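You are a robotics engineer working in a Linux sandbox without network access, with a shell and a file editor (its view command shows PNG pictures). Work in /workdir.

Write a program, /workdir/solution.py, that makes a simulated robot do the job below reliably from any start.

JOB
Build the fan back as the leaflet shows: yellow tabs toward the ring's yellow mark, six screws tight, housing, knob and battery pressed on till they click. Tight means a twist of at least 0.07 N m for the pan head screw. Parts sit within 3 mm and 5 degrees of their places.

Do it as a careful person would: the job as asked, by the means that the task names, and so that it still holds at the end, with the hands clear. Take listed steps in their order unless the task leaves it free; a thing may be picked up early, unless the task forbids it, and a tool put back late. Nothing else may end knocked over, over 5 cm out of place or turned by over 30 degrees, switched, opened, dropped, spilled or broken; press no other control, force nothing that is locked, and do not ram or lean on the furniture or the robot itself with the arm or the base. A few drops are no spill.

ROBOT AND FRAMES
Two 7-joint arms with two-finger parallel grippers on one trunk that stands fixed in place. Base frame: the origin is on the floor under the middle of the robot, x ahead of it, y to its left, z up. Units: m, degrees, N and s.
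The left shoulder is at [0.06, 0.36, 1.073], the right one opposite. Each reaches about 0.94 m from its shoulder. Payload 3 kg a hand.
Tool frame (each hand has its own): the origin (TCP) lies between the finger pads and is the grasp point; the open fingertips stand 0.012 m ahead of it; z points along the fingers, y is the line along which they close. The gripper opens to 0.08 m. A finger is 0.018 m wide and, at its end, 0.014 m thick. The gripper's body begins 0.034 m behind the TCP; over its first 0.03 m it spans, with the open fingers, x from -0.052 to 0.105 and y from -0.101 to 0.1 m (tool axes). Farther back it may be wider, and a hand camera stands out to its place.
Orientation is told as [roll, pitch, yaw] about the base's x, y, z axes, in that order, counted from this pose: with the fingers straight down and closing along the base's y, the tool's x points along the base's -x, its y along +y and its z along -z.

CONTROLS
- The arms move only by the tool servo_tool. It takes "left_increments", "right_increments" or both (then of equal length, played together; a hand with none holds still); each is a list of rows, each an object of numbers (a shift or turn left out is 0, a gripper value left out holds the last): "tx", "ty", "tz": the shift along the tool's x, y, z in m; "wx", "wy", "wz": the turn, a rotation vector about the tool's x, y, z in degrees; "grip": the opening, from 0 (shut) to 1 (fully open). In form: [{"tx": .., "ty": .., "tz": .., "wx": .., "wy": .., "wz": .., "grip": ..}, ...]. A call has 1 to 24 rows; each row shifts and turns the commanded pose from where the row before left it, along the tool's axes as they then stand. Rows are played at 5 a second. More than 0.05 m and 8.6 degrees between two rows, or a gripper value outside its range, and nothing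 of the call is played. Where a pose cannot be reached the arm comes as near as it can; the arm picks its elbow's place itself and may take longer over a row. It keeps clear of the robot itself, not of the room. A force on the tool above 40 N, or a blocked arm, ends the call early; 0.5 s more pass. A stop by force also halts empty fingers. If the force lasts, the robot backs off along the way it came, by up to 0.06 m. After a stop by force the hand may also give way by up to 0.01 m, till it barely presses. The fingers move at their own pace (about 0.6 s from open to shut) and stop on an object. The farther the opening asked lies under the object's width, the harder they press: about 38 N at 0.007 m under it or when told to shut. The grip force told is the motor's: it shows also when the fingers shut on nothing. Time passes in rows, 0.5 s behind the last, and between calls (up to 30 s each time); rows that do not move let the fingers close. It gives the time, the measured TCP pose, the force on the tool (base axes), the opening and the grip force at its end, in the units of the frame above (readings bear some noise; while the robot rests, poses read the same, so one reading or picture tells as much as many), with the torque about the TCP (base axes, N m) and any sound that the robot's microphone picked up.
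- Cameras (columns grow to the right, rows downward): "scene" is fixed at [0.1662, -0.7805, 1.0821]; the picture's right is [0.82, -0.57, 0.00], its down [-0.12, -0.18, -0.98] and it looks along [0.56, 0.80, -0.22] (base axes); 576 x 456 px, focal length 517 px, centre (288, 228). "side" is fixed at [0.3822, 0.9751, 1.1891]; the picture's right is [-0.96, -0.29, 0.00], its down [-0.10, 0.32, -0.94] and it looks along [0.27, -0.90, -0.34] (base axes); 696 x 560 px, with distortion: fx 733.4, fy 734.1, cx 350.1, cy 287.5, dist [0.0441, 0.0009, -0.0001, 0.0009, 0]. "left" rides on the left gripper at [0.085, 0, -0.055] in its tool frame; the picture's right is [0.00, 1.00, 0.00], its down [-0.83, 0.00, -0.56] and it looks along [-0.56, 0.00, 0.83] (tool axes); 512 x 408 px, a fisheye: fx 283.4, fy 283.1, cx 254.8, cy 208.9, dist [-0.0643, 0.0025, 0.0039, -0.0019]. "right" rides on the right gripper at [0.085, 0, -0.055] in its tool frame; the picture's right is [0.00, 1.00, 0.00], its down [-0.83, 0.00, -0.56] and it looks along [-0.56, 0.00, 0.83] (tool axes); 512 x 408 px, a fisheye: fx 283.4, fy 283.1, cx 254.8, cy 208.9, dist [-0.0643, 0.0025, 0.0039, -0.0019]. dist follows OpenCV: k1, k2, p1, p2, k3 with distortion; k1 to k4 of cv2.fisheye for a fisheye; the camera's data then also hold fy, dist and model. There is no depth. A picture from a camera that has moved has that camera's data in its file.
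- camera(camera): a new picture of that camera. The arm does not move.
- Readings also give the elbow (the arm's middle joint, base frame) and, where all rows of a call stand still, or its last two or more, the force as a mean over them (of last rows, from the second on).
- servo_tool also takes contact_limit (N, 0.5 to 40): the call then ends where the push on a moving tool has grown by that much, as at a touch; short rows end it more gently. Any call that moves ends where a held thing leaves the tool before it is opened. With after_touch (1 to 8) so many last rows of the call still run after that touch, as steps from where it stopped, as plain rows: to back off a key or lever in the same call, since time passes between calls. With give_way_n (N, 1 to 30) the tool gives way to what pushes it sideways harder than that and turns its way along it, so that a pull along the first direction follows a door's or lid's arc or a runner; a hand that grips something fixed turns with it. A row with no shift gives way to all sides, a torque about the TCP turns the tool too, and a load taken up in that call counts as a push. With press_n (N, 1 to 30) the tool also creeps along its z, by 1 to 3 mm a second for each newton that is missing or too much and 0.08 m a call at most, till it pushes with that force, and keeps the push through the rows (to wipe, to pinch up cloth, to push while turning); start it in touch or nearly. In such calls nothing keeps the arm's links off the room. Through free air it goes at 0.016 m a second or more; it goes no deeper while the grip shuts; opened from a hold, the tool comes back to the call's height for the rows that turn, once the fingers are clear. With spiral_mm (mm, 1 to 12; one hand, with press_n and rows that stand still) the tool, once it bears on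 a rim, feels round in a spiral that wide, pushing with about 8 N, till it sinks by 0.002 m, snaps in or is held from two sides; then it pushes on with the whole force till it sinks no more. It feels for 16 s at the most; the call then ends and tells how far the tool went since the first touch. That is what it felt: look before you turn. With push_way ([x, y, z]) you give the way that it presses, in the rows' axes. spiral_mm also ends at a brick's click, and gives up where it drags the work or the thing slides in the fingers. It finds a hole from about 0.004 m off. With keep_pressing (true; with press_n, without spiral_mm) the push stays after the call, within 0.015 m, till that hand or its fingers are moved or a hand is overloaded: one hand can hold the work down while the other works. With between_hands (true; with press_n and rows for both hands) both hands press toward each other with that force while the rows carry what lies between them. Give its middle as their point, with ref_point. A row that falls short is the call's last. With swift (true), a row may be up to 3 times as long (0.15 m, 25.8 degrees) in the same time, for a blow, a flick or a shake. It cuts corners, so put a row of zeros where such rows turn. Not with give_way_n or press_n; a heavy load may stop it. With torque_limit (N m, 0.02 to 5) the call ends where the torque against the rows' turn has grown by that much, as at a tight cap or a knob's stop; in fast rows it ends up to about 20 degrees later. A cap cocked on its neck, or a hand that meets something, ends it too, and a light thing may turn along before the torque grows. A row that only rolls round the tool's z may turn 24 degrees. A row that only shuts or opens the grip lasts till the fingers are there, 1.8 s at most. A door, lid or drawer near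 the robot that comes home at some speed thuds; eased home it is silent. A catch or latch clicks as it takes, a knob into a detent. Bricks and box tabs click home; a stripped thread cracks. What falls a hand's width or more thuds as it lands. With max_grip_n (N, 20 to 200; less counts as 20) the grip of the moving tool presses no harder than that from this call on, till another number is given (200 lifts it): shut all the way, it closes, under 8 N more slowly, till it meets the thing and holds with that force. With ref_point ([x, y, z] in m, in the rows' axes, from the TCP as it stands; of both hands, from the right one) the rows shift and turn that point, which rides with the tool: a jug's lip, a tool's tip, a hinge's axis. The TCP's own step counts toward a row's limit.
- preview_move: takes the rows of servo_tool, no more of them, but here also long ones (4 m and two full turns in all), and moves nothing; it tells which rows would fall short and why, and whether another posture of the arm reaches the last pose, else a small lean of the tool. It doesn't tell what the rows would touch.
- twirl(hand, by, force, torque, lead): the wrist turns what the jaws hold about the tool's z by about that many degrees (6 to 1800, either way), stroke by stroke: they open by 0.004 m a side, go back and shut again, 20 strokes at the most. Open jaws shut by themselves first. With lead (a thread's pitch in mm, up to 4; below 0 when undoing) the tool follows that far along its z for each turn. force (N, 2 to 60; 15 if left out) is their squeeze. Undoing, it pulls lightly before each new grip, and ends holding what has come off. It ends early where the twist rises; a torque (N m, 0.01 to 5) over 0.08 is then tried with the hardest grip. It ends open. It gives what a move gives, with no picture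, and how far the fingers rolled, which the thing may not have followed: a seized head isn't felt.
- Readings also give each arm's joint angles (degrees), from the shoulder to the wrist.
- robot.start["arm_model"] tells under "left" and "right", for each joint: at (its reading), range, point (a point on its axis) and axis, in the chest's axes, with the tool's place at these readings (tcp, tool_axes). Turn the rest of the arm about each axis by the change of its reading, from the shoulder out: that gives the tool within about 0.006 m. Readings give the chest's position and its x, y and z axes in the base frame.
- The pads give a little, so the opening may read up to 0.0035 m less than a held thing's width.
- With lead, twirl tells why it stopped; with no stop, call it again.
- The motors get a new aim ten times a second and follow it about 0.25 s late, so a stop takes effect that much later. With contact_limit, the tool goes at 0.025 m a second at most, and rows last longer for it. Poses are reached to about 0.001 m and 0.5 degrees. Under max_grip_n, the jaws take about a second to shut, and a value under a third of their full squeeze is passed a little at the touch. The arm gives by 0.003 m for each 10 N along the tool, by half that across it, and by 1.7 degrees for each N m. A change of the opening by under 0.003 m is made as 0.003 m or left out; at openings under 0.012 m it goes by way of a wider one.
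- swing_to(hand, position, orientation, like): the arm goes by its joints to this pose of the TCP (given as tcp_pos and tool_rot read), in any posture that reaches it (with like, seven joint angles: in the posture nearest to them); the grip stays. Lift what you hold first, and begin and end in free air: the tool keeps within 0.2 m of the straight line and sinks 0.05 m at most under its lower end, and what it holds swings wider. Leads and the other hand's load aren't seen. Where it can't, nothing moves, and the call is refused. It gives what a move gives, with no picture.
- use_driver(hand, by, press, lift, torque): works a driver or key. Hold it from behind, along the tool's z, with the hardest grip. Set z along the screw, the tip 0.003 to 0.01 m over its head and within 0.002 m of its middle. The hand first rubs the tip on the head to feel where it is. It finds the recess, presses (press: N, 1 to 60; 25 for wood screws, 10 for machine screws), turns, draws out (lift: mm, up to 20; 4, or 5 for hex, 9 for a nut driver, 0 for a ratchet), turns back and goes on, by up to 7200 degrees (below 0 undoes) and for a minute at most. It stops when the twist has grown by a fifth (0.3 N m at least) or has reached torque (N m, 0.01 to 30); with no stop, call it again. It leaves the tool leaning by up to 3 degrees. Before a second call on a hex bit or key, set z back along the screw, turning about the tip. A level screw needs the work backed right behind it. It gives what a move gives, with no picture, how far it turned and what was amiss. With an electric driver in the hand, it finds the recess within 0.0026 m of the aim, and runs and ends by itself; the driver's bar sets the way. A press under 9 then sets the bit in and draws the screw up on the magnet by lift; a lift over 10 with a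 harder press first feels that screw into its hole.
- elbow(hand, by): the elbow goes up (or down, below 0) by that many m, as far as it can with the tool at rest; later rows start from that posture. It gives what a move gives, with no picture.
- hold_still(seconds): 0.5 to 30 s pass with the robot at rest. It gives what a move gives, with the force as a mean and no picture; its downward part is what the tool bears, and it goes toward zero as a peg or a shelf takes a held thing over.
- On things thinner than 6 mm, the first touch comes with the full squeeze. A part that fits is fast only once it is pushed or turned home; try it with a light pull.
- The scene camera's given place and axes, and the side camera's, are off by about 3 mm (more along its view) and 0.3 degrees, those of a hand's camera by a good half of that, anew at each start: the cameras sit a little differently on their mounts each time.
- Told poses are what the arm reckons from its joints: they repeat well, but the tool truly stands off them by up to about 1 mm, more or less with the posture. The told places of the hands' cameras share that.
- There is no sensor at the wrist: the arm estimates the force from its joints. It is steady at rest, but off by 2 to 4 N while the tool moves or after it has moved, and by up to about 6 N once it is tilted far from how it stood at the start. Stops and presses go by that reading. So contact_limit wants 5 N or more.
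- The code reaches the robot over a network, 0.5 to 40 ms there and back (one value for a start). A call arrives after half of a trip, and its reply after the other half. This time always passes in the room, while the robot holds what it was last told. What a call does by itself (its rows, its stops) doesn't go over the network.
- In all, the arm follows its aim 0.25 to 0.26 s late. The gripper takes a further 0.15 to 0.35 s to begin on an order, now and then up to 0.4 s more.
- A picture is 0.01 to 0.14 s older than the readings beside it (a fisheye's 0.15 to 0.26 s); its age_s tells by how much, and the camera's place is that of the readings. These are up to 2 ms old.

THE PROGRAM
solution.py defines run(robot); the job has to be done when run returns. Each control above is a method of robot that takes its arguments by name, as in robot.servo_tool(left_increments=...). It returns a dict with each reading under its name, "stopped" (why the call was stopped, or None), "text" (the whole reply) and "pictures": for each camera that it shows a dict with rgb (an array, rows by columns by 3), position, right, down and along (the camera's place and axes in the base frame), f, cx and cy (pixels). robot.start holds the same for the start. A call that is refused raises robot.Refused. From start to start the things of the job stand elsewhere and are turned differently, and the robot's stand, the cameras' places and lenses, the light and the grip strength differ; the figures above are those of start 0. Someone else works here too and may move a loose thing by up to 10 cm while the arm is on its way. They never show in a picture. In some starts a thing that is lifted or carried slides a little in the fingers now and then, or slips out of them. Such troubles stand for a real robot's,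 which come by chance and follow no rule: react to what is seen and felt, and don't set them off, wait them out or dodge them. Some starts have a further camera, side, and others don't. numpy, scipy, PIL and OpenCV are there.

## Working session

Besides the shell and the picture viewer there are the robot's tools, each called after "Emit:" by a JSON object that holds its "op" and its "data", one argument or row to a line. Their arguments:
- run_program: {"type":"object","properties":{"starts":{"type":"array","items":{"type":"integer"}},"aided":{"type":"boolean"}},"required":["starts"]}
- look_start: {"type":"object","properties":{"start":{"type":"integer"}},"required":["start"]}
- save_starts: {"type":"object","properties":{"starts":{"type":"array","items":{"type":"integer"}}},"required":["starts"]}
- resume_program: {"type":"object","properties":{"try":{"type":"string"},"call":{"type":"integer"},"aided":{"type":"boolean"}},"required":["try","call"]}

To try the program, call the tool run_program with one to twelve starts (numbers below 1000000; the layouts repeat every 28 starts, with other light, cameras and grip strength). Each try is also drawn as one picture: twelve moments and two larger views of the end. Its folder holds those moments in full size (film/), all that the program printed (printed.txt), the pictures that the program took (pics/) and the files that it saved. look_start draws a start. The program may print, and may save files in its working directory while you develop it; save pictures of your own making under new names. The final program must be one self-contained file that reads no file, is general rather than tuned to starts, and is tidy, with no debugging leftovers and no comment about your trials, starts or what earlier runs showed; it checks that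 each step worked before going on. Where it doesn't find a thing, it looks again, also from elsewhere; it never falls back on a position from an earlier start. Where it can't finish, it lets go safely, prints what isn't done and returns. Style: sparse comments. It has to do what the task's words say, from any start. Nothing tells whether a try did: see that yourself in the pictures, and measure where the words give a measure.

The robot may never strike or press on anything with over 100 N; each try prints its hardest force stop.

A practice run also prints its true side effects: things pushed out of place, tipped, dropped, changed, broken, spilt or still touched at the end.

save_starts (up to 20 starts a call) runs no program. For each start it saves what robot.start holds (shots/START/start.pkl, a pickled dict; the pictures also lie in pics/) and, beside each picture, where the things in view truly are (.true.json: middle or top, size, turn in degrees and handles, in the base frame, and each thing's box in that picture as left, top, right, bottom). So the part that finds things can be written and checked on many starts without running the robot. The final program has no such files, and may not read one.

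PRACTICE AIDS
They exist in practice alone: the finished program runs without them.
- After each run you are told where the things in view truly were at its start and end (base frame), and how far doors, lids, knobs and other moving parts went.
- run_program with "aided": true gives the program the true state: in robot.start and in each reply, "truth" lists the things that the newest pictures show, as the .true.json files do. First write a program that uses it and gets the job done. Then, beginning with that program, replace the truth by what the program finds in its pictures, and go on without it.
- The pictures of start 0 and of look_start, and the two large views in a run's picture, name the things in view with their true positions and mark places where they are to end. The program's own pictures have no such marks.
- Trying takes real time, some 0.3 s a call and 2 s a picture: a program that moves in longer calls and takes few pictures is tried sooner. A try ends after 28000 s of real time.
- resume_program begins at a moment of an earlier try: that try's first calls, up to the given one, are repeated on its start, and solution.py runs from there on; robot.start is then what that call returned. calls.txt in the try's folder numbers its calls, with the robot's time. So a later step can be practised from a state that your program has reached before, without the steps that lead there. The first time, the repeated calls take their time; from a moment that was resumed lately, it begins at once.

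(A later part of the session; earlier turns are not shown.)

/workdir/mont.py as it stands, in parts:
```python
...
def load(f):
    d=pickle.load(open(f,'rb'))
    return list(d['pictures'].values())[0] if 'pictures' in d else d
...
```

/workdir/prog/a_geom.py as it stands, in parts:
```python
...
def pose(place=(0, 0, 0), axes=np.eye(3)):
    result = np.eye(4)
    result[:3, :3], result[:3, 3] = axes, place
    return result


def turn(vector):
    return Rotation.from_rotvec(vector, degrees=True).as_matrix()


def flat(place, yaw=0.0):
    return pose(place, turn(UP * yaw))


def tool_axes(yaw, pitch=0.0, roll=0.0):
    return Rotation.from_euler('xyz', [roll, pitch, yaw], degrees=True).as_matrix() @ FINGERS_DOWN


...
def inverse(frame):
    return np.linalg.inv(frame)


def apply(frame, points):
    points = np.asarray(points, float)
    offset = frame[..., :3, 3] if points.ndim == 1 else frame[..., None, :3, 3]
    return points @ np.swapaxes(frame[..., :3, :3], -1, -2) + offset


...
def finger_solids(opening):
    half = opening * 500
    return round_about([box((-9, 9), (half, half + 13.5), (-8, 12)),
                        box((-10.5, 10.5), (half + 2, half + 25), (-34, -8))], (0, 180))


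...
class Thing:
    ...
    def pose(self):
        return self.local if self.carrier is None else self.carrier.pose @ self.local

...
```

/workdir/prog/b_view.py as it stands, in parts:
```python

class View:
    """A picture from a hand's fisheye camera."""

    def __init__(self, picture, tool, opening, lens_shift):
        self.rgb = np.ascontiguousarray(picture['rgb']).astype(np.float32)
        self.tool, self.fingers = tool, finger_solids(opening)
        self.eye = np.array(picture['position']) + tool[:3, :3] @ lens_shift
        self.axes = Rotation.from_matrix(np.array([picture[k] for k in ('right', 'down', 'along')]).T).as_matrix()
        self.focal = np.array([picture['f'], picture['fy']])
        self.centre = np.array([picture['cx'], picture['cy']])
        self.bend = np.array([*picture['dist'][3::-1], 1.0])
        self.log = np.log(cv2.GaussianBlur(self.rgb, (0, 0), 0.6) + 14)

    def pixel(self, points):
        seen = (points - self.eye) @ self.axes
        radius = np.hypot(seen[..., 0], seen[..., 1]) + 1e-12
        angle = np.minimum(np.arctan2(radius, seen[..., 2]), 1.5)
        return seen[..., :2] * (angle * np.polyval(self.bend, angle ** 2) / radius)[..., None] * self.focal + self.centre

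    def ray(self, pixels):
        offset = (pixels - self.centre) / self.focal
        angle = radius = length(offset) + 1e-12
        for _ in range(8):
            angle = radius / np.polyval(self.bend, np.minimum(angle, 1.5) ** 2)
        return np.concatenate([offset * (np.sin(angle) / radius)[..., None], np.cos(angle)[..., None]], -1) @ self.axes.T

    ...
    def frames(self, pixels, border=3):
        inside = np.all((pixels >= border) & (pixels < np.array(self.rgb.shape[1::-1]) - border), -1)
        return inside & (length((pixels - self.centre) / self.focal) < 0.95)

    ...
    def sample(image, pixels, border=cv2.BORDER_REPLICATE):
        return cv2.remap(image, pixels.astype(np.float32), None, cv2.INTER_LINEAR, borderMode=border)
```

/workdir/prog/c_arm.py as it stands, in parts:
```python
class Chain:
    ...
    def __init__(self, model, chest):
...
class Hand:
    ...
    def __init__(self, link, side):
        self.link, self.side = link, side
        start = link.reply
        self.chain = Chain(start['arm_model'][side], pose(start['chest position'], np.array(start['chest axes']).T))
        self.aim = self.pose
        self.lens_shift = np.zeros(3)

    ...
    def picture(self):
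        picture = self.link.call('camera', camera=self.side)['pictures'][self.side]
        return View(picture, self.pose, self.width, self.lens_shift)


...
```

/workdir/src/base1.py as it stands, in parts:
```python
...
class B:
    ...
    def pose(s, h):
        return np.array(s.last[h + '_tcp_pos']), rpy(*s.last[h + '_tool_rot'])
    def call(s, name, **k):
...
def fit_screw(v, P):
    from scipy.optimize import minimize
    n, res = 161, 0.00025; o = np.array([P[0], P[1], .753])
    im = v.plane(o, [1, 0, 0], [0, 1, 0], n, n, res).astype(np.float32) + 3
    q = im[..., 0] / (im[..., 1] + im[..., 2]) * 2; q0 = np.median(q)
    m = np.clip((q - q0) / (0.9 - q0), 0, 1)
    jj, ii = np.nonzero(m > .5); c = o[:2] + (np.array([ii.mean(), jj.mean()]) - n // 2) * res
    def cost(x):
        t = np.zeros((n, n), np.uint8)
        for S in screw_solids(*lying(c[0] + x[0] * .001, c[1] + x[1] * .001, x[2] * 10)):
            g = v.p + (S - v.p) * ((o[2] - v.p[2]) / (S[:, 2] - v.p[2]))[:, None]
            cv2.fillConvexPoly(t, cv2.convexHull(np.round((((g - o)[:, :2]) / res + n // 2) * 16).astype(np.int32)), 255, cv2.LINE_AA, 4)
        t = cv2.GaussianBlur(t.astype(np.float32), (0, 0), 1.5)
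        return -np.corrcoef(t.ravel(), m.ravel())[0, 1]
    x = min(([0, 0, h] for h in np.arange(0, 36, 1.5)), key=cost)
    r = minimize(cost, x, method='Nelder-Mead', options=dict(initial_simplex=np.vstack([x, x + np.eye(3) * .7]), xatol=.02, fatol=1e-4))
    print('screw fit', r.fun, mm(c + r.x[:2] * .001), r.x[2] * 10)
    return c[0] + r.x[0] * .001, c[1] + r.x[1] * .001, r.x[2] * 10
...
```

Emit:
{"op": "run_program", "data": {
  "starts": [37,49,53,55,43,44],
  "aided": true
}}

```text
start 37: the program ran to its end; ended at 31 s after 28 calls; force stops 0; side effects: none; picture: runs/020_start37/film.png
truly, at the start (base frame, m): domed wire guard middle [0.701, 0.322, 0.787], turned -114.0 degrees; short carry handle middle [0.901, -0.204, 0.773], turned -93.0 degrees; pan head screw middle [0.874, -0.155, 0.754], turned -16.0 degrees; pan head screw middle [0.804, -0.23, 0.754], turned 95.0 degrees; pan head screw middle [0.598, -0.163, 0.753], turned -111.0 degrees; pan head screw middle [0.889, -0.107, 0.754], turned -173.0 degrees; pan head screw middle [0.806, -0.193, 0.754], turned -143.0 degrees; pan head screw middle [0.565, -0.201, 0.754], turned 66.0 degrees; control housing middle [0.693, -0.424, 0.766], turned 99.0 degrees; ribbed speed knob middle [0.549, -0.273, 0.758], turned 90.0 degrees; small battery middle [0.583, -0.434, 0.772], turned -109.0 degrees; electric cross screwdriver middle [0.829, -0.333, 0.909], turned -90.0 degrees; cross screwdriver middle [0.83, -0.416, 0.851], turned -90.0 degrees; way bar (green end pushed in: it drives in; red: o middle [0.824, -0.333, 0.858], slid to 0.005 (shut -0.005, open 0.005); electric cross screwdriver shaft middle [0.83, -0.333, 0.805], turned to -0.0 degrees (shut 0.0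, open 360.0); rim ring middle [0.705, 0.0, 0.778], turned -90.0 degrees
truly, at the end (base frame, m): domed wire guard middle [0.701, 0.322, 0.787], turned -114.0 degrees; short carry handle middle [0.901, -0.204, 0.773], turned -93.0 degrees; pan head screw middle [0.874, -0.155, 0.754], turned -16.0 degrees; pan head screw middle [0.804, -0.23, 0.754], turned 95.0 degrees; pan head screw middle [0.598, -0.163, 0.753], turned -111.0 degrees; pan head screw middle [0.889, -0.107, 0.754], turned -173.0 degrees; pan head screw middle [0.806, -0.193, 0.754], turned -143.0 degrees; pan head screw middle [0.565, -0.201, 0.754], turned 66.0 degrees; control housing middle [0.693, -0.424, 0.766], turned 99.0 degrees; ribbed speed knob middle [0.549, -0.273, 0.758], turned 90.0 degrees; small battery middle [0.583, -0.434, 0.772], turned -109.0 degrees; electric cross screwdriver middle [0.829, -0.333, 0.909], turned -90.0 degrees; way bar (green end pushed in: it drives in; red: o middle [0.824, -0.333, 0.858], slid to 0.005 (shut -0.005, open 0.005); cross screwdriver middle [0.83, -0.416, 0.851], turned -90.0 degrees; electric cross screwdriver shaft middle [0.83, -0.333, 0.805], turned to -0.0 degrees (shut 0.0, open 360.0); rim ring middle [0.705, 0.0, 0.778], turned -90.0 degrees
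truly, parts that move: way bar (green end pushed in: it drives in; red: o slides from -5 (shut) to 5 (open) mm: 5 at the start, 5 to 5 on the way, 5 at the end; electric cross screwdriver shaft turns from 0 (shut) to 360 (open) degrees: -0 at the start, -0 to -0 on the way, -0 at the end

start 49: the program ran to its end; ended at 29 s after 28 calls; force stops 0; side effects: none; picture: runs/020_start49/film.png
truly, at the start (base frame, m): domed wire guard middle [0.644, 0.405, 0.787], turned 2.0 degrees; short carry handle middle [0.685, -0.124, 0.773], turned -84.0 degrees; pan head screw middle [0.485, -0.121, 0.754], turned -177.0 degrees; pan head screw middle [0.436, -0.244, 0.754], turned 49.0 degrees; pan head screw middle [0.662, -0.173, 0.754], turned -20.0 degrees; pan head screw middle [0.507, -0.16, 0.754], turned -160.0 degrees; pan head screw middle [0.455, -0.063, 0.759], turned -144.0 degrees; pan head screw middle [0.769, -0.142, 0.754], turned -138.0 degrees; control housing middle [0.626, -0.308, 0.766], turned -104.0 degrees; ribbed speed knob middle [0.505, -0.203, 0.758], turned -30.0 degrees; small battery middle [0.502, -0.327, 0.772], turned 70.0 degrees; electric cross screwdriver middle [0.729, -0.233, 0.909], turned -90.0 degrees; cross screwdriver middle [0.73, -0.316, 0.851], turned -90.0 degrees; way bar (green end pushed in: it drives in; red: o middle [0.724, -0.233, 0.858], slid to 0.005 (shut -0.005, open 0.005); rim ring middle [0.605, 0.1, 0.778], turned -90.0 degrees; electric cross screwdriver shaft middle [0.73, -0.233, 0.805], turned to -0.0 degrees (shut 0.0, open 360.0)
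truly, at the end (base frame, m): domed wire guard middle [0.644, 0.405, 0.787], turned 2.0 degrees; short carry handle middle [0.685, -0.124, 0.773], turned -84.0 degrees; pan head screw middle [0.485, -0.121, 0.754], turned -177.0 degrees; pan head screw middle [0.436, -0.244, 0.754], turned 49.0 degrees; pan head screw middle [0.662, -0.173, 0.754], turned -20.0 degrees; pan head screw middle [0.507, -0.16, 0.754], turned -160.0 degrees; pan head screw middle [0.455, -0.063, 0.759], turned -144.0 degrees; pan head screw middle [0.769, -0.142, 0.754], turned -138.0 degrees; control housing middle [0.626, -0.308, 0.766], turned -104.0 degrees; ribbed speed knob middle [0.505, -0.203, 0.758], turned -30.0 degrees; small battery middle [0.502, -0.327, 0.772], turned 70.0 degrees; electric cross screwdriver middle [0.729, -0.233, 0.909], turned -90.0 degrees; way bar (green end pushed in: it drives in; red: o middle [0.724, -0.233, 0.858], slid to 0.005 (shut -0.005, open 0.005); cross screwdriver middle [0.73, -0.316, 0.851], turned -90.0 degrees; electric cross screwdriver shaft middle [0.73, -0.233, 0.805], turned to -0.0 degrees (shut 0.0, open 360.0); leaflet middle [0.924, 0.084, 0.883], turned -81.0 degrees
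truly, parts that move: way bar (green end pushed in: it drives in; red: o slides from -5 (shut) to 5 (open) mm: 5 at the start, 5 to 5 on the way, 5 at the end; electric cross screwdriver shaft turns from 0 (shut) to 360 (open) degrees: -0 at the start, -0 to -0 on the way, -0 at the end

start 53: the program crashed; ended at 0 s after 0 calls; force stops 0; side effects: none; picture: runs/020_start53/film.png
truly, at the start (base frame, m): domed wire guard middle [0.754, 0.38, 0.787], turned -27.0 degrees; short carry handle middle [0.648, -0.366, 0.773], turned -125.0 degrees; pan head screw middle [0.83, -0.256, 0.753], turned 9.0 degrees; pan head screw middle [0.642, -0.453, 0.754], turned -34.0 degrees; pan head screw middle [0.626, -0.24, 0.753], turned -161.0 degrees; pan head screw middle [0.758, -0.397, 0.754], turned 16.0 degrees; pan head screw middle [0.779, -0.432, 0.754], turned -37.0 degrees; pan head screw middle [0.739, -0.453, 0.753], turned -141.0 degrees; control housing middle [0.783, -0.326, 0.766], turned 170.0 degrees; ribbed speed knob middle [0.832, -0.201, 0.758], turned -102.0 degrees; small battery middle [0.9, -0.226, 0.772], turned 162.0 degrees; electric cross screwdriver middle [0.879, -0.333, 0.909], turned -90.0 degrees; way bar (green end pushed in: it drives in; red: o middle [0.874, -0.333, 0.858], slid to 0.005 (shut -0.005, open 0.005); cross screwdriver middle [0.88, -0.416, 0.851], turned -90.0 degrees; electric cross screwdriver shaft middle [0.88, -0.333, 0.805], turned to -0.0 degrees (shut 0.0, open 360.0)
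truly, at the end (base frame, m): domed wire guard middle [0.754, 0.38, 0.787], turned -27.0 degrees; short carry handle middle [0.648, -0.366, 0.773], turned -125.0 degrees; pan head screw middle [0.83, -0.256, 0.753], turned 9.0 degrees; pan head screw middle [0.642, -0.453, 0.754], turned -34.0 degrees; pan head screw middle [0.626, -0.24, 0.753], turned -161.0 degrees; pan head screw middle [0.758, -0.397, 0.754], turned 16.0 degrees; pan head screw middle [0.779, -0.432, 0.754], turned -37.0 degrees; pan head screw middle [0.739, -0.453, 0.753], turned -141.0 degrees; control housing middle [0.783, -0.326, 0.766], turned 170.0 degrees; ribbed speed knob middle [0.832, -0.201, 0.758], turned -102.0 degrees; small battery middle [0.9, -0.226, 0.772], turned 162.0 degrees; electric cross screwdriver middle [0.879, -0.333, 0.909], turned -90.0 degrees; way bar (green end pushed in: it drives in; red: o middle [0.874, -0.333, 0.858], slid to 0.005 (shut -0.005, open 0.005); cross screwdriver middle [0.88, -0.416, 0.851], turned -90.0 degrees; electric cross screwdriver shaft middle [0.88, -0.333, 0.805], turned to -0.0 degrees (shut 0.0, open 360.0)
truly, parts that move: way bar (green end pushed in: it drives in; red: o slides from -5 (shut) to 5 (open) mm: 5 at the start, 5 to 5 on the way, 5 at the end; electric cross screwdriver shaft turns from 0 (shut) to 360 (open) degrees: -0 at the start, -0 to -0 on the way, -0 at the end
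Traceback (most recent call last):
  File "solution.py", line 467, in run
    C = np.array([t for t in robot.start['truth'] if t['name'] == 'rim ring'][0]['centre'])
                 ~~~~~~~~~~~~~~~~~~~~~~~~~~~~~~~~~~~~~~~~~~~~~~~~~~~~~~~~~~~~^^^
IndexError: list index out of range

start 55: the program ran to its end; ended at 30 s after 28 calls; force stops 0; side effects: none; picture: runs/020_start55/film.png
truly, at the start (base frame, m): domed wire guard middle [0.847, 0.448, 0.787], turned -72.0 degrees; short carry handle middle [0.636, -0.198, 0.773], turned 0.0 degrees; pan head screw middle [0.586, -0.143, 0.754], turned -102.0 degrees; pan head screw middle [0.565, -0.252, 0.753], turned -151.0 degrees; pan head screw middle [0.704, -0.268, 0.754], turned -26.0 degrees; pan head screw middle [0.804, -0.342, 0.754], turned -125.0 degrees; control housing middle [0.742, -0.434, 0.766], turned 95.0 degrees; ribbed speed knob middle [0.887, -0.172, 0.758], turned 111.0 degrees; small battery middle [0.601, -0.336, 0.772], turned -79.0 degrees; rim ring middle [0.755, 0.05, 0.778], turned -90.0 degrees
truly, at the end (base frame, m): domed wire guard middle [0.847, 0.448, 0.787], turned -72.0 degrees; short carry handle middle [0.636, -0.198, 0.773], turned 0.0 degrees; pan head screw middle [0.78, -0.149, 0.754], turned -106.0 degrees; pan head screw middle [0.586, -0.143, 0.754], turned -102.0 degrees; pan head screw middle [0.565, -0.252, 0.753], turned -151.0 degrees; pan head screw middle [0.704, -0.268, 0.754], turned -26.0 degrees; pan head screw middle [0.846, -0.132, 0.754], turned 85.0 degrees; pan head screw middle [0.804, -0.342, 0.754], turned -125.0 degrees; control housing middle [0.742, -0.434, 0.766], turned 95.0 degrees; ribbed speed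 knob middle [0.887, -0.172, 0.758], turned 111.0 degrees; small battery middle [0.601, -0.336, 0.772], turned -79.0 degrees; electric cross screwdriver middle [0.879, -0.283, 0.909], turned -90.0 degrees; way bar (green end pushed in: it drives in; red: o middle [0.874, -0.283, 0.858], slid to 0.005 (shut -0.005, open 0.005); cross screwdriver middle [0.88, -0.366, 0.851], turned -90.0 degrees; electric cross screwdriver shaft middle [0.88, -0.283, 0.805], turned to -0.0 degrees (shut 0.0, open 360.0); leaflet middle [1.036, -0.037, 0.883], turned -89.0 degrees
truly, parts that move: way bar (green end pushed in: it drives in; red: o slides from -5 (shut) to 5 (open) mm: 5 at the start, 5 to 5 on the way, 5 at the end; electric cross screwdriver shaft turns from 0 (shut) to 360 (open) degrees: -0 at the start, -0 to -0 on the way, -0 at the end

start 43: the program ran to its end; ended at 30 s after 28 calls; force stops 0; side effects: none; picture: runs/020_start43/film.png
truly, at the start (base frame, m): domed wire guard middle [0.602, 0.585, 0.787], turned 15.0 degrees; short carry handle middle [0.654, -0.014, 0.773], turned 163.0 degrees; pan head screw middle [0.613, -0.306, 0.754], turned -154.0 degrees; pan head screw middle [0.794, 0.032, 0.754], turned 163.0 degrees; pan head screw middle [0.439, -0.227, 0.754], turned -53.0 degrees; pan head screw middle [0.518, -0.207, 0.754], turned -20.0 degrees; pan head screw middle [0.594, -0.274, 0.754], turned 34.0 degrees; control housing middle [0.608, -0.179, 0.766], turned -89.0 degrees; ribbed speed knob middle [0.505, 0.01, 0.758], turned 78.0 degrees; small battery middle [0.483, -0.09, 0.772], turned -46.0 degrees; electric cross screwdriver middle [0.729, -0.133, 0.909], turned -90.0 degrees; cross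 screwdriver middle [0.73, -0.216, 0.851], turned -90.0 degrees; way bar (green end pushed in: it drives in; red: o middle [0.724, -0.133, 0.858], slid to 0.005 (shut -0.005, open 0.005); rim ring middle [0.605, 0.2, 0.778], turned -90.0 degrees; electric cross screwdriver shaft middle [0.73, -0.133, 0.805], turned to -0.0 degrees (shut 0.0, open 360.0)
truly, at the end (base frame, m): domed wire guard middle [0.602, 0.585, 0.787], turned 15.0 degrees; short carry handle middle [0.654, -0.014, 0.773], turned 163.0 degrees; pan head screw middle [0.613, -0.306, 0.754], turned -154.0 degrees; pan head screw middle [0.794, 0.032, 0.754], turned 163.0 degrees; pan head screw middle [0.439, -0.227, 0.754], turned -53.0 degrees; pan head screw middle [0.518, -0.207, 0.754], turned -20.0 degrees; pan head screw middle [0.722, 0.008, 0.754], turned -18.0 degrees; pan head screw middle [0.594, -0.274, 0.754], turned 34.0 degrees; control housing middle [0.608, -0.179, 0.766], turned -89.0 degrees; ribbed speed knob middle [0.505, 0.01, 0.758], turned 78.0 degrees; small battery middle [0.483, -0.09, 0.772], turned -46.0 degrees; electric cross screwdriver middle [0.729, -0.133, 0.909], turned -90.0 degrees; way bar (green end pushed in: it drives in; red: o middle [0.724, -0.133, 0.858], slid to 0.005 (shut -0.005, open 0.005); cross screwdriver middle [0.73, -0.216, 0.851], turned -90.0 degrees; electric cross screwdriver shaft middle [0.73, -0.133, 0.805], turned to -0.0 degrees (shut 0.0, open 360.0); rim ring middle [0.605, 0.2, 0.778], turned -90.0 degrees
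truly, parts that move: way bar (green end pushed in: it drives in; red: o slides from -5 (shut) to 5 (open) mm: 5 at the start, 5 to 5 on the way, 5 at the end; electric cross screwdriver shaft turns from 0 (shut) to 360 (open) degrees: -0 at the start, -0 to -0 on the way, -0 at the end

start 44: the program ran to its end; ended at 31 s after 28 calls; force stops 0; side effects: none; picture: runs/020_start44/film.png
truly, at the start (base frame, m): domed wire guard middle [0.742, 0.452, 0.787], turned -91.0 degrees; short carry handle middle [0.928, -0.113, 0.773], turned 83.0 degrees; pan head screw middle [0.539, -0.278, 0.754], turned 52.0 degrees; pan head screw middle [0.527, -0.181, 0.754], turned -68.0 degrees; pan head screw middle [0.52, -0.32, 0.753], turned -143.0 degrees; pan head screw middle [0.701, -0.211, 0.754], turned 36.0 degrees; pan head screw middle [0.739, -0.121, 0.754], turned 30.0 degrees; pan head screw middle [0.617, -0.242, 0.753], turned -139.0 degrees; control housing middle [0.67, -0.37, 0.766], turned -7.0 degrees; ribbed speed knob middle [0.771, -0.069, 0.758], turned -85.0 degrees; small battery middle [0.578, -0.103, 0.772], turned -137.0 degrees; rim ring middle [0.705, 0.1, 0.778], turned -90.0 degrees; electric cross screwdriver middle [0.829, -0.233, 0.909], turned -90.0 degrees; cross screwdriver middle [0.83, -0.316, 0.851], turned -90.0 degrees; way bar (green end pushed in: it drives in; red: o middle [0.824, -0.233, 0.858], slid to 0.005 (shut -0.005, open 0.005); leaflet middle [1.035, 0.164, 0.883], turned -82.0 degrees
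truly, at the end (base frame, m): domed wire guard middle [0.742, 0.452, 0.787], turned -91.0 degrees; short carry handle middle [0.928, -0.113, 0.773], turned 83.0 degrees; pan head screw middle [0.539, -0.278, 0.754], turned 52.0 degrees; pan head screw middle [0.527, -0.181, 0.754], turned -68.0 degrees; pan head screw middle [0.52, -0.32, 0.753], turned -143.0 degrees; pan head screw middle [0.701, -0.211, 0.754], turned 36.0 degrees; pan head screw middle [0.739, -0.121, 0.754], turned 30.0 degrees; pan head screw middle [0.617, -0.242, 0.753], turned -139.0 degrees; control housing middle [0.67, -0.37, 0.766], turned -7.0 degrees; ribbed speed knob middle [0.771, -0.069, 0.758], turned -85.0 degrees; small battery middle [0.578, -0.103, 0.772], turned -137.0 degrees; electric cross screwdriver middle [0.829, -0.233, 0.909], turned -90.0 degrees; way bar (green end pushed in: it drives in; red: o middle [0.824, -0.233, 0.858], slid to 0.005 (shut -0.005, open 0.005); cross screwdriver middle [0.83, -0.316, 0.851], turned -90.0 degrees; electric cross screwdriver shaft middle [0.83, -0.233, 0.805], turned to -0.0 degrees (shut 0.0, open 360.0); rim ring middle [0.705, 0.1, 0.778], turned -90.0 degrees
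truly, parts that move: way bar (green end pushed in: it drives in; red: o slides from -5 (shut) to 5 (open) mm: 5 at the start, 5 to 5 on the way, 5 at the end; electric cross screwdriver shaft turns from 0 (shut) to 360 (open) degrees: -0 at the start, -0 to -0 on the way, -0 at the end
```

```bash
cd /workdir; python3 -c "
import pickle,cv2,numpy as np,glob
rows=[]
for f in sorted(glob.glob('runs/02*/survey.pkl'))[:5]:
    P=pickle.load(open(f,'rb'))
    rows.append(np.hstack([cv2.resize(list(P[i]['pictures'].values())[0]['rgb'][::-1,::-1,::-1],None,fx=.75,fy=.75,interpolation=cv2.INTER_AREA) for i in (2,4,5,7,8)]))
cv2.imwrite('v/a.png',np.vstack(rows))"
```

```text
(no output)
```

View /workdir/v/a.png

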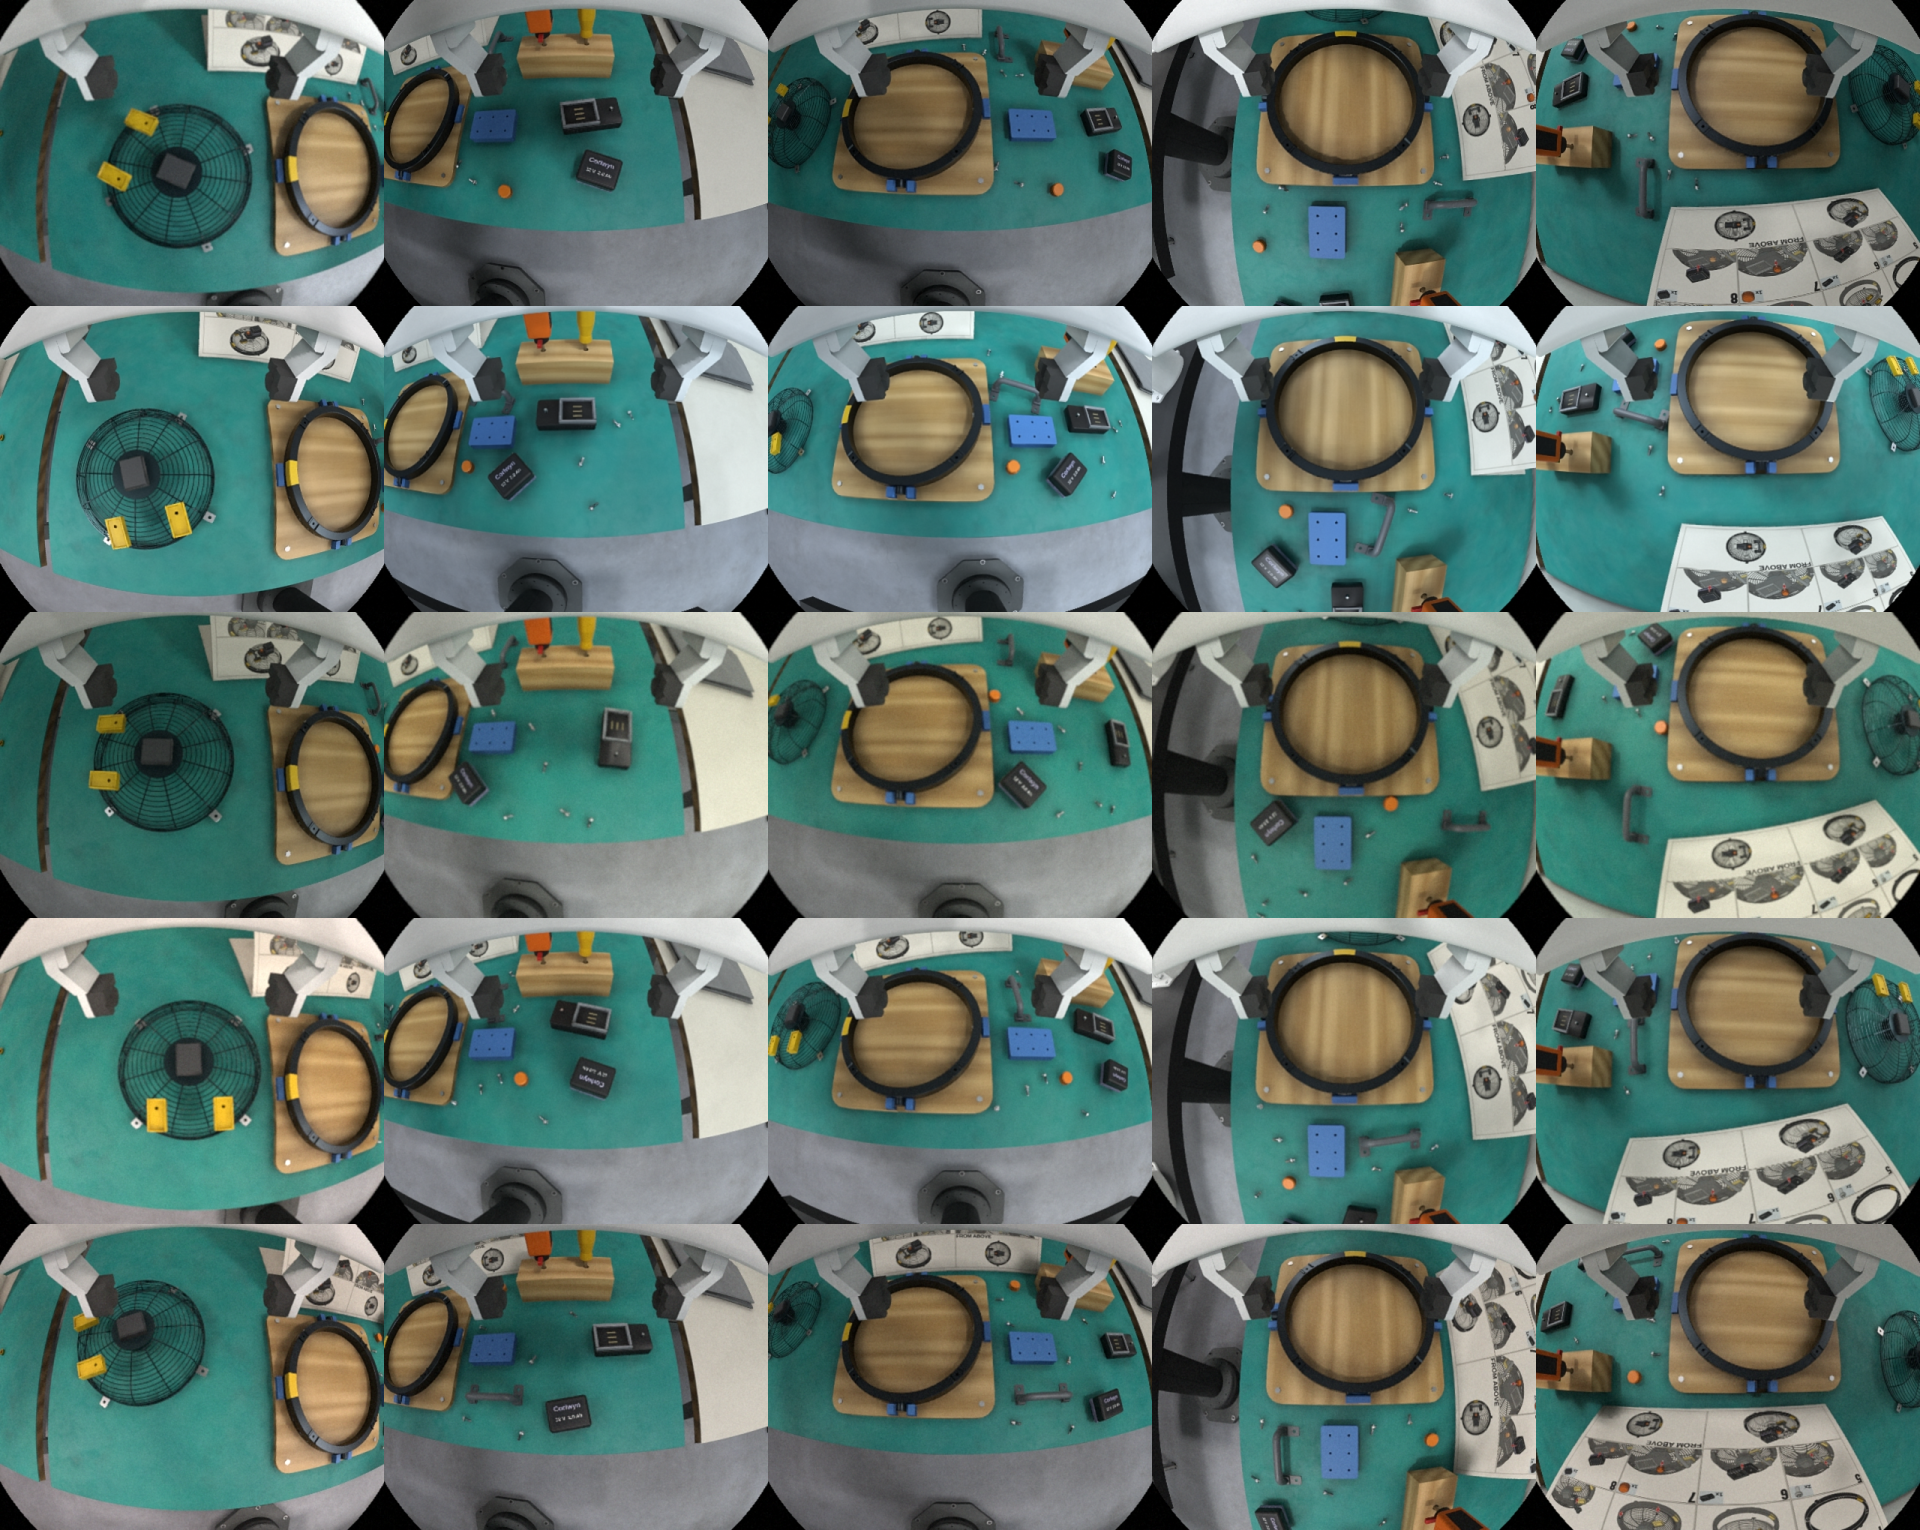

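```bash
cd /workdir
cat > lib.py <<'E'
import glob, pickle, time, sys
_src = ''.join(open(f).read() for f in sorted(glob.glob('/workdir/prog/[a-y]_*.py')))
open('/workdir/v/whole.py', 'w').write(_src)
exec(compile(_src, '/workdir/v/whole.py', 'exec'))
def view_of(o, side=None, shift=np.zeros(3)):
    side = side or [k for k in o['pictures']][0]
    r, p, y = o[side + '_tool_rot']
    v = View(o['pictures'][side], pose(o[side + '_tcp_pos'], tool_axes(y, p, r)), o[side + '_width'], shift[side] if isinstance(shift, dict) else shift); v.side = side
    return v
NAMES = {'control housing': 'housing', 'domed wire guard': 'guard', 'electric cross screwdriver': 'driver', 'pan head screw': 'screw', 'ribbed speed knob': 'knob', 'short carry handle': 'handle', 'small battery': 'battery', 'rim ring': 'ring'}
def truths(P):
    d = {}
    for o in P:
        for t in o['truth']:
            if t['name'] in NAMES: d[(t['name'], tuple(t['centre']))] = t
    out = {}
    for t in d.values(): out.setdefault(NAMES[t['name']], []).append(t)
    return out
SURVEYS = sorted(glob.glob('/workdir/runs/0[12][09]_*/survey.pkl'))
def tile(ims, cols, out='/workdir/v/a.png'):
    h = max(i.shape[0] for i in ims); w = max(i.shape[1] for i in ims)
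    ims = [cv2.copyMakeBorder(i, 0, h - i.shape[0], 0, w - i.shape[1], 0) for i in ims]
    while len(ims) % cols: ims.append(ims[0] * 0)
    cv2.imwrite(out, np.vstack([np.hstack(ims[i:i + cols]) for i in range(0, len(ims), cols)]))
def overlay(v, px, size=380, label='', pad=12):
    lo, hi = px.min(0) - pad, px.max(0) + pad; c = (lo + hi) / 2; s = size / (hi - lo).max()
    M = np.array([[s, 0, size / 2 - s * c[0]], [0, s, size / 2 - s * c[1]]])
    im = cv2.warpAffine((255 * (v.rgb[:, :, ::-1] / 255) ** .75).astype(np.uint8), M, (size, size), flags=cv2.INTER_CUBIC)
    for p in (px - c) * s + size / 2: cv2.circle(im, (int(p[0] * 16), int(p[1] * 16)), 10, (0, 0, 255), -1, cv2.LINE_AA, 4)
    cv2.putText(im, label, (3, 14), 0, .45, (255, 0, 255), 1)
    return im
E
cat > t1.py <<'E'
from lib import *
S={}
for f in SURVEYS:
    P=pickle.load(open(f,'rb')); T=truths(P); C=np.array(T['ring'][0]['centre']); C[2]=.75
    fr=lambda k:flat([*T[k][0]['centre'][:2],.75],T[k][0]['yaw'])
    pts={'mat':C+[-.2,.03,0],'mat2':C+[-.03,-.175,0],'wood':C+[0,0,.012],'stand':C+[.105,-.375,.07],'blue':C+[-.03,-.22,.02],'knob':apply(fr('knob'),[0,0,.012]),'hous':apply(fr('housing'),[-.025,.0,.02]),'bat':apply(fr('battery'),[0.026,0,.043]),'handle':apply(fr('handle'),[-.011,0,.039]),'yellow':apply(fr('guard'),[-.085,.045,.07]),'ring':C+[-.113,-.065,.038],'hub':apply(fr('guard'),[0,0,.07]),'drv':C+[.125,-.333,.128]}
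    for o in P[1:]:
        v=view_of(o); g=cv2.GaussianBlur(v.log,(0,0),1); w=np.median(v.log[400:408,200:312].reshape(-1,3),0)
        S.setdefault('white',[]).append([w[0]-w[1],w[2]-w[1],w.mean()]*2)
        for k,p in pts.items():
            u=v.pixel(p)
            if v.frames(u) and u[1]<265 and v.ray(u)[2]<-.75:
                c=g[int(u[1]+.5),int(u[0]+.5)]; d=c-w; S.setdefault(k,[]).append([c[0]-c[1],c[2]-c[1],c.mean(),d[0]-d[1],d[2]-d[1],d.mean()])
for k,a in S.items():
    q=np.percentile(a,[4,50,96],0); print('%7s %3d'%(k,len(a)),' | '.join('%5.2f %5.2f %5.2f'%tuple(q[:,i]) for i in range(6)))
# aligned mean of the fingers
from scipy.optimize import minimize
V=[view_of(pickle.load(open(f'shots/{s}/start.pkl','rb')),h) for s in range(28) for h in ('left','right')]
print(np.round(np.mean([apply(inverse(v.tool),v.eye) for v in V],0)*1000,2),np.round(np.std([apply(inverse(v.tool),v.eye) for v in V],0)*1000,2))
Y,Z=np.meshgrid(np.arange(-.065,.065,.0002),np.arange(.02,-.03,-.0002))
G=np.stack([Y*0+.009,Y,Z],-1)
def rect(v,s): return v.sample(v.log.mean(2),v.pixel(apply(v.tool,(G-s).reshape(-1,3))).reshape(*Y.shape,2))
sh=np.zeros((len(V),3))
for it in range(3):
    M=np.mean([rect(v,s) for v,s in zip(V,sh)],0); m=cv2.dilate((M<M.min()+.3).astype(np.uint8),np.ones((17,17)))>0
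    for i,v in enumerate(V):
        L=v.log.mean(2); g=G[m][::7]; mm_=M[m][::7]
        f=lambda s:-np.corrcoef(v.sample(L,v.pixel(apply(v.tool,g-s/1000))[None])[0],mm_)[0,1]
        sh[i]=minimize(f,sh[i]*1000,method='Nelder-Mead',options=dict(initial_simplex=sh[i]*1000+np.vstack([np.zeros(3),np.eye(3)]),xatol=.02)).x/1000
    sh-=sh.mean(0)
print(np.round(sh.std(0)*1000,2),np.round(abs(sh).max(0)*1000,2))
M=np.mean([rect(v,s) for v,s in zip(V,sh)],0); im=cv2.resize(((M-M.min())/np.ptp(M)*255).astype(np.uint8),None,fx=2.5,fy=2.5); im=cv2.cvtColor(im,cv2.COLOR_GRAY2BGR)
for y in range(-60,61,5): x=int((y+65)*12.5+1); cv2.line(im,(x,0),(x,700),(0,0,255),1); cv2.putText(im,str(y),(x,12),0,.4,(255,0,0))
for z in range(-25,20,5): x=int((20-z)*12.5+1); cv2.line(im,(0,x),(1700,x),(0,0,255),1); cv2.putText(im,str(z),(800,x),0,.4,(255,0,0))
cv2.imwrite('v/a.png',im); np.save('v/sh.npy',sh)
E
python3 t1.py
```

```text
Traceback (most recent call last):
  File "/workdir/t1.py", line 8, in <module>
    v=view_of(o); g=cv2.GaussianBlur(v.log,(0,0),1); w=np.median(v.log[400:408,200:312].reshape(-1,3),0)
  File "/workdir/lib.py", line 7, in view_of
    r, p, y = o[side + '_tool_rot']
              ~^^^^^^^^^^^^^^^^^^^^
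KeyError: 'left_tool_rot'
```

View /workdir/v/a.png

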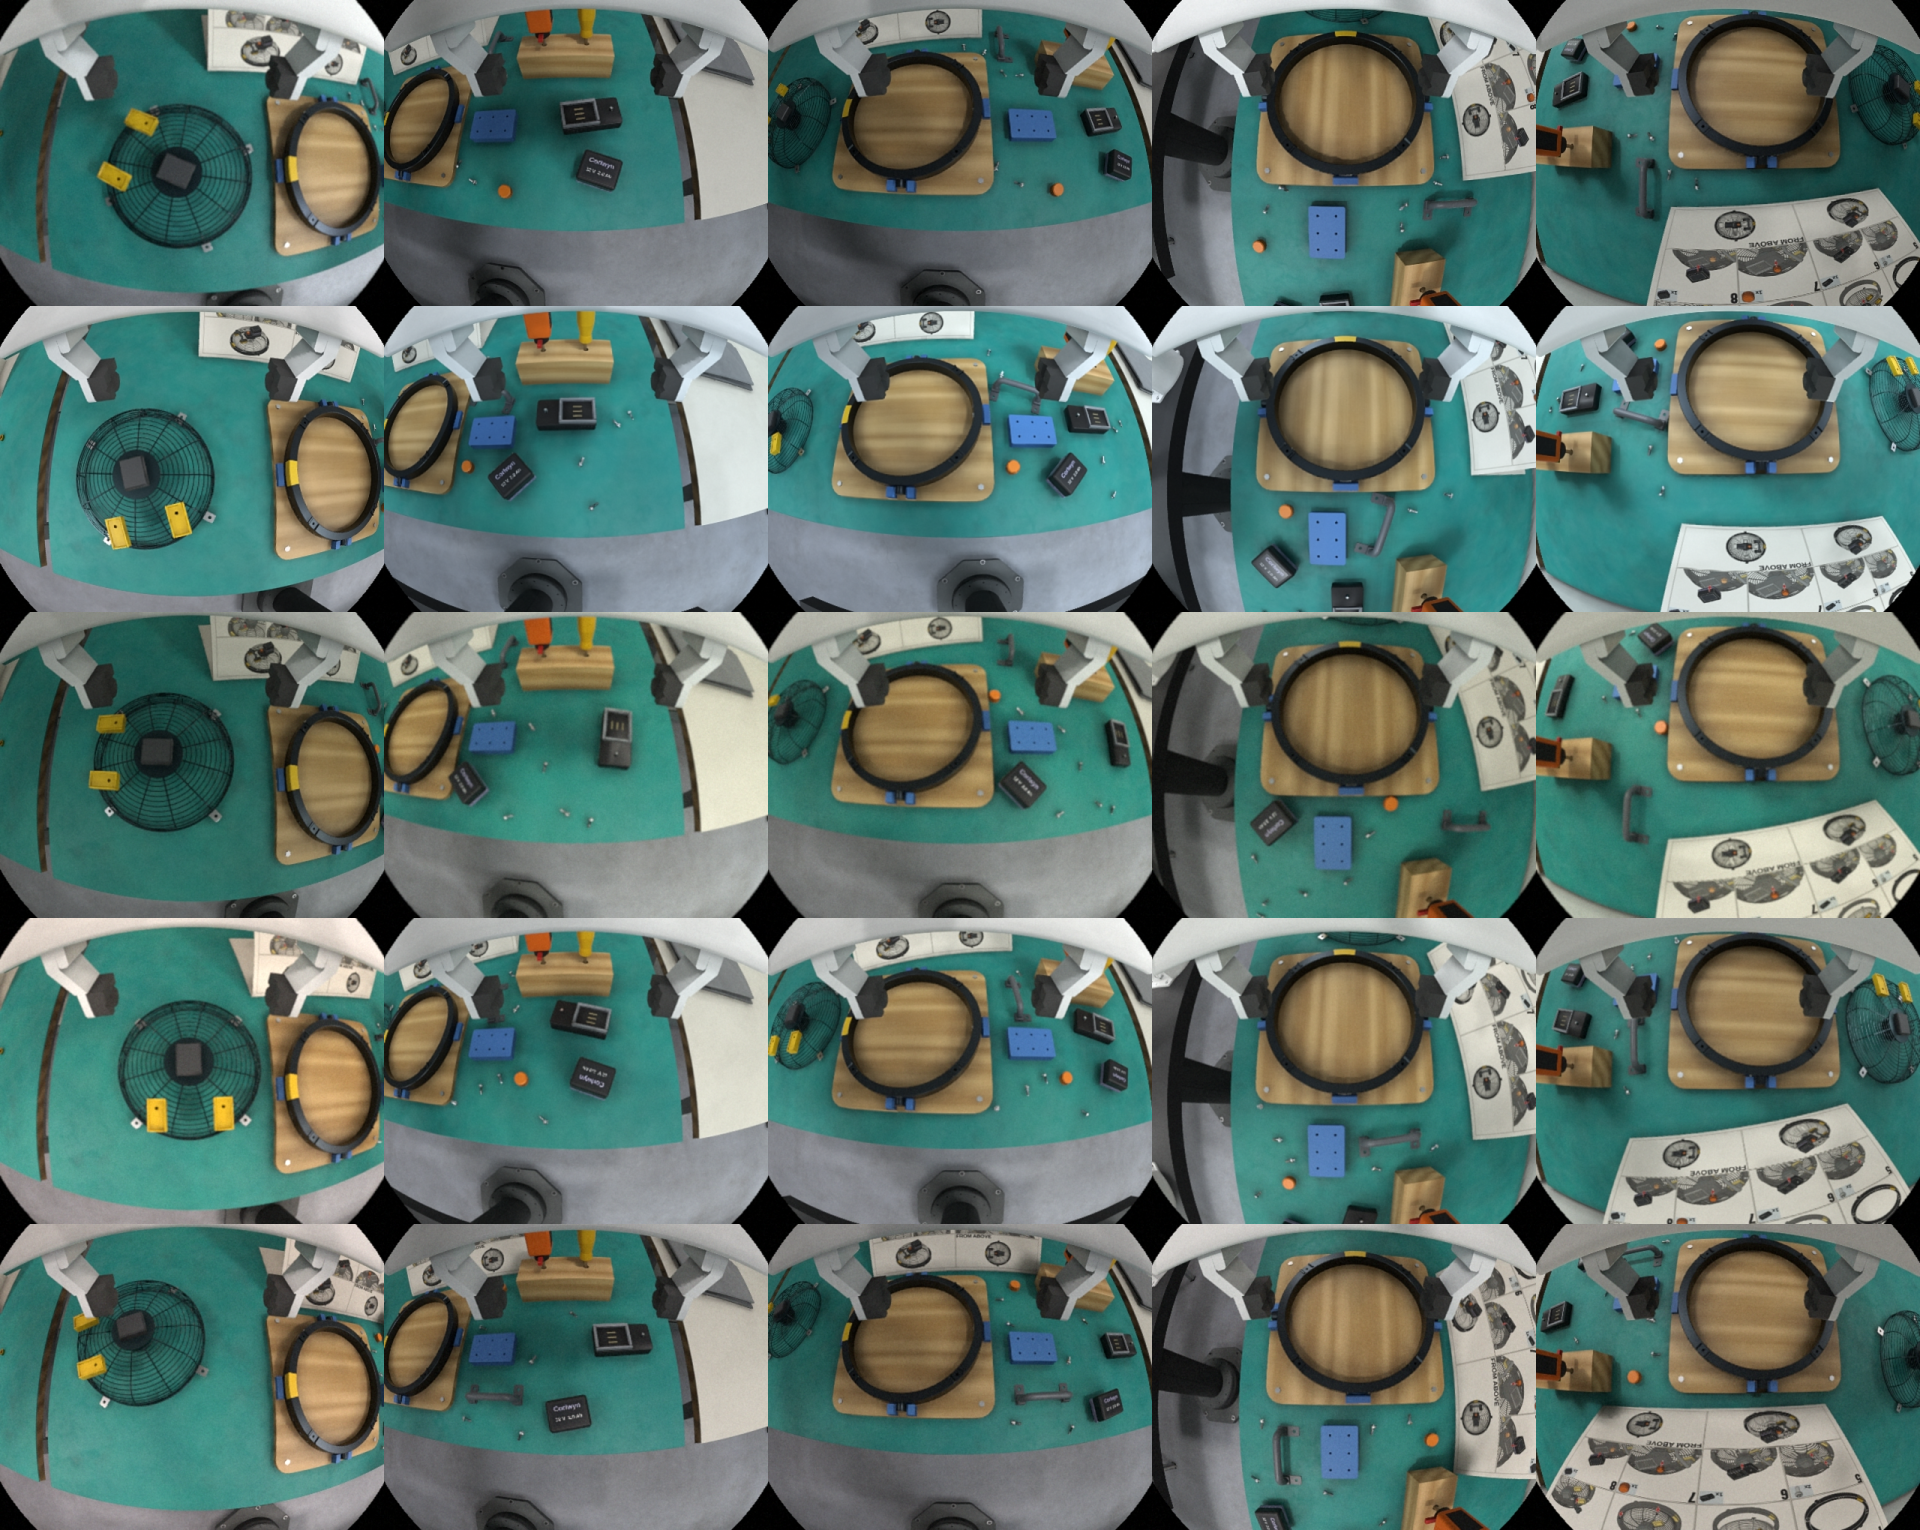

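```bash
cd /workdir; python3 - <<'E'
from lib import *
V=[view_of(pickle.load(open(f'shots/{s}/start.pkl','rb')),h) for s in range(28) for h in ('left','right')]
r=np.array([Rotation.from_matrix(v.tool[:3,:3].T@v.axes).as_matrix() for v in V]); print(r.mean(0).round(4), np.degrees(np.arctan2(r.mean(0)[0,2],r.mean(0)[2,2])))
o=pickle.load(open(SURVEYS[0],'rb'))[1]; print(o.keys(), o['text'], {k:v for k,v in o['pictures']['left'].items() if k!='rgb'})
E
python3 - <<'E'
s=open('/workdir/lib.py').read()
a=s.index("    r, p, y = o[side"); b=s.index("    return v\n")
s=s[:a]+"    v = View(o['pictures'][side], o.get('opening', .08), o.get('shift', shift[side] if isinstance(shift, dict) else shift)); v.side = side\n"+s[b:]
open('/workdir/lib.py','w').write(s)
s=open('/workdir/prog/b_view.py').read()
s=s.replace("def __init__(self, picture, tool, opening, lens_shift):","def __init__(self, picture, opening, lens_shift):")
s=s.replace("""        self.tool, self.fingers = tool, finger_solids(opening)
        self.eye = np.array(picture['position']) + tool[:3, :3] @ lens_shift
""","")
s=s.replace("""        self.focal =""","""        self.tool, self.opening = pose(picture['position'], self.axes) @ inverse(LENS), opening
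        self.eye = apply(self.tool, LENS[:3, 3] + lens_shift)
        self.focal =""")
s=s.replace("\n\nclass View:","\n\nLENS = pose((0.085, 0, -0.055), turn((0, -34.2, 0)) @ turn((0, 0, 90)))\n\n\nclass View:")
open('/workdir/prog/b_view.py','w').write(s)
s=open('/workdir/prog/c_arm.py').read()
s=s.replace("View(picture, self.pose, self.width","View(picture, self.width")
open('/workdir/prog/c_arm.py','w').write(s)
E
rm v/a.png; python3 t1.py
```

```text
[[-3.000e-04 -8.269e-01 -5.624e-01]
 [ 1.000e+00 -2.000e-04 -3.000e-04]
 [ 1.000e-04 -5.624e-01  8.269e-01]] -34.22091894967267
dict_keys(['stopped', 'text', 'taken', 'truth', 'pictures']) taken {'position': array([0.6062, 0.1999, 1.1097]), 'right': array([5.e-04, 1.e+00, 2.e-04]), 'down': array([ 8.283e-01, -6.000e-04,  5.604e-01]), 'along': array([ 5.604e-01, -2.000e-04, -8.283e-01]), 'f': 283.4, 'cx': 254.8, 'cy': 208.9, 'fy': 283.1, 'dist': array([-0.0643,  0.0025,  0.0039, -0.0019]), 'model': 'fisheye', 'age_s': 0.224}
  white  63 -0.10 -0.02  0.03 | -0.08 -0.04  0.02 |  4.87  5.15  5.43 | -0.10 -0.02  0.03 | -0.08 -0.04  0.02 |  4.87  5.15  5.43
    mat  21 -0.86 -0.71 -0.57 | -0.10 -0.05 -0.01 |  4.45  4.77  4.91 | -0.84 -0.71 -0.52 | -0.04 -0.02  0.00 | -0.73 -0.42 -0.09
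   wood  20  0.15  0.18  0.23 | -0.44 -0.39 -0.32 |  4.58  4.97  5.08 |  0.17  0.20  0.24 | -0.38 -0.36 -0.31 | -0.54 -0.21  0.03
   ring  20 -0.14 -0.10 -0.06 | -0.01  0.03  0.09 |  3.65  3.95  4.10 | -0.11 -0.08 -0.05 |  0.04  0.06  0.08 | -1.60 -1.30 -0.85
 yellow  13  0.14  0.17  0.23 | -1.36 -1.16 -0.82 |  4.63  4.97  5.17 |  0.17  0.22  0.28 | -1.30 -1.10 -0.79 | -0.54 -0.16  0.04
    hub  13 -0.05 -0.02  0.02 | -0.05 -0.02  0.03 |  4.25  4.47  4.59 | -0.03  0.01  0.09 |  0.01  0.04  0.07 | -1.00 -0.70 -0.42
   mat2  21 -0.68 -0.60 -0.53 | -0.09 -0.02  0.06 |  3.96  4.39  4.63 | -0.64 -0.57 -0.52 | -0.04 -0.01  0.06 | -1.17 -0.87 -0.52
   blue  21 -0.46 -0.39 -0.32 |  0.30  0.36  0.41 |  4.46  4.86  5.02 | -0.41 -0.38 -0.30 |  0.34  0.37  0.40 | -0.67 -0.45 -0.13
   knob  25  0.37  0.49  0.55 | -0.93 -0.72 -0.39 |  4.59  4.93  5.18 |  0.39  0.48  0.58 | -0.93 -0.70 -0.38 | -0.61 -0.30  0.01
    bat  19 -0.21 -0.03  0.01 | -0.06  0.01  0.07 |  3.95  4.17  4.48 | -0.19 -0.00  0.02 | -0.00  0.02  0.05 | -1.28 -1.09 -0.70
  stand  14  0.18  0.40  0.65 | -0.62 -0.44 -0.34 |  4.66  4.74  4.94 |  0.23  0.43  0.66 | -0.54 -0.40 -0.34 | -0.61 -0.39 -0.24
   hous  15 -0.05 -0.00  0.03 | -0.05  0.00  0.05 |  3.87  4.01  4.61 | -0.01  0.02  0.05 | -0.01  0.02  0.05 | -1.40 -1.11 -0.58
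    drv  14  0.53  0.62  0.71 | -0.94 -0.71 -0.48 |  4.14  4.27  4.49 |  0.57  0.66  0.72 | -0.89 -0.69 -0.44 | -1.04 -0.87 -0.79
 handle  21 -0.14 -0.04 -0.01 | -0.03  0.02  0.07 |  4.49  4.62  4.81 | -0.12 -0.04 -0.01 |  0.03  0.05  0.06 | -0.84 -0.48 -0.33
[ 85.  -0. -55.] [0. 0. 0.]
[3.14 1.34 2.56] [12.02  4.92  8.5 ]
```

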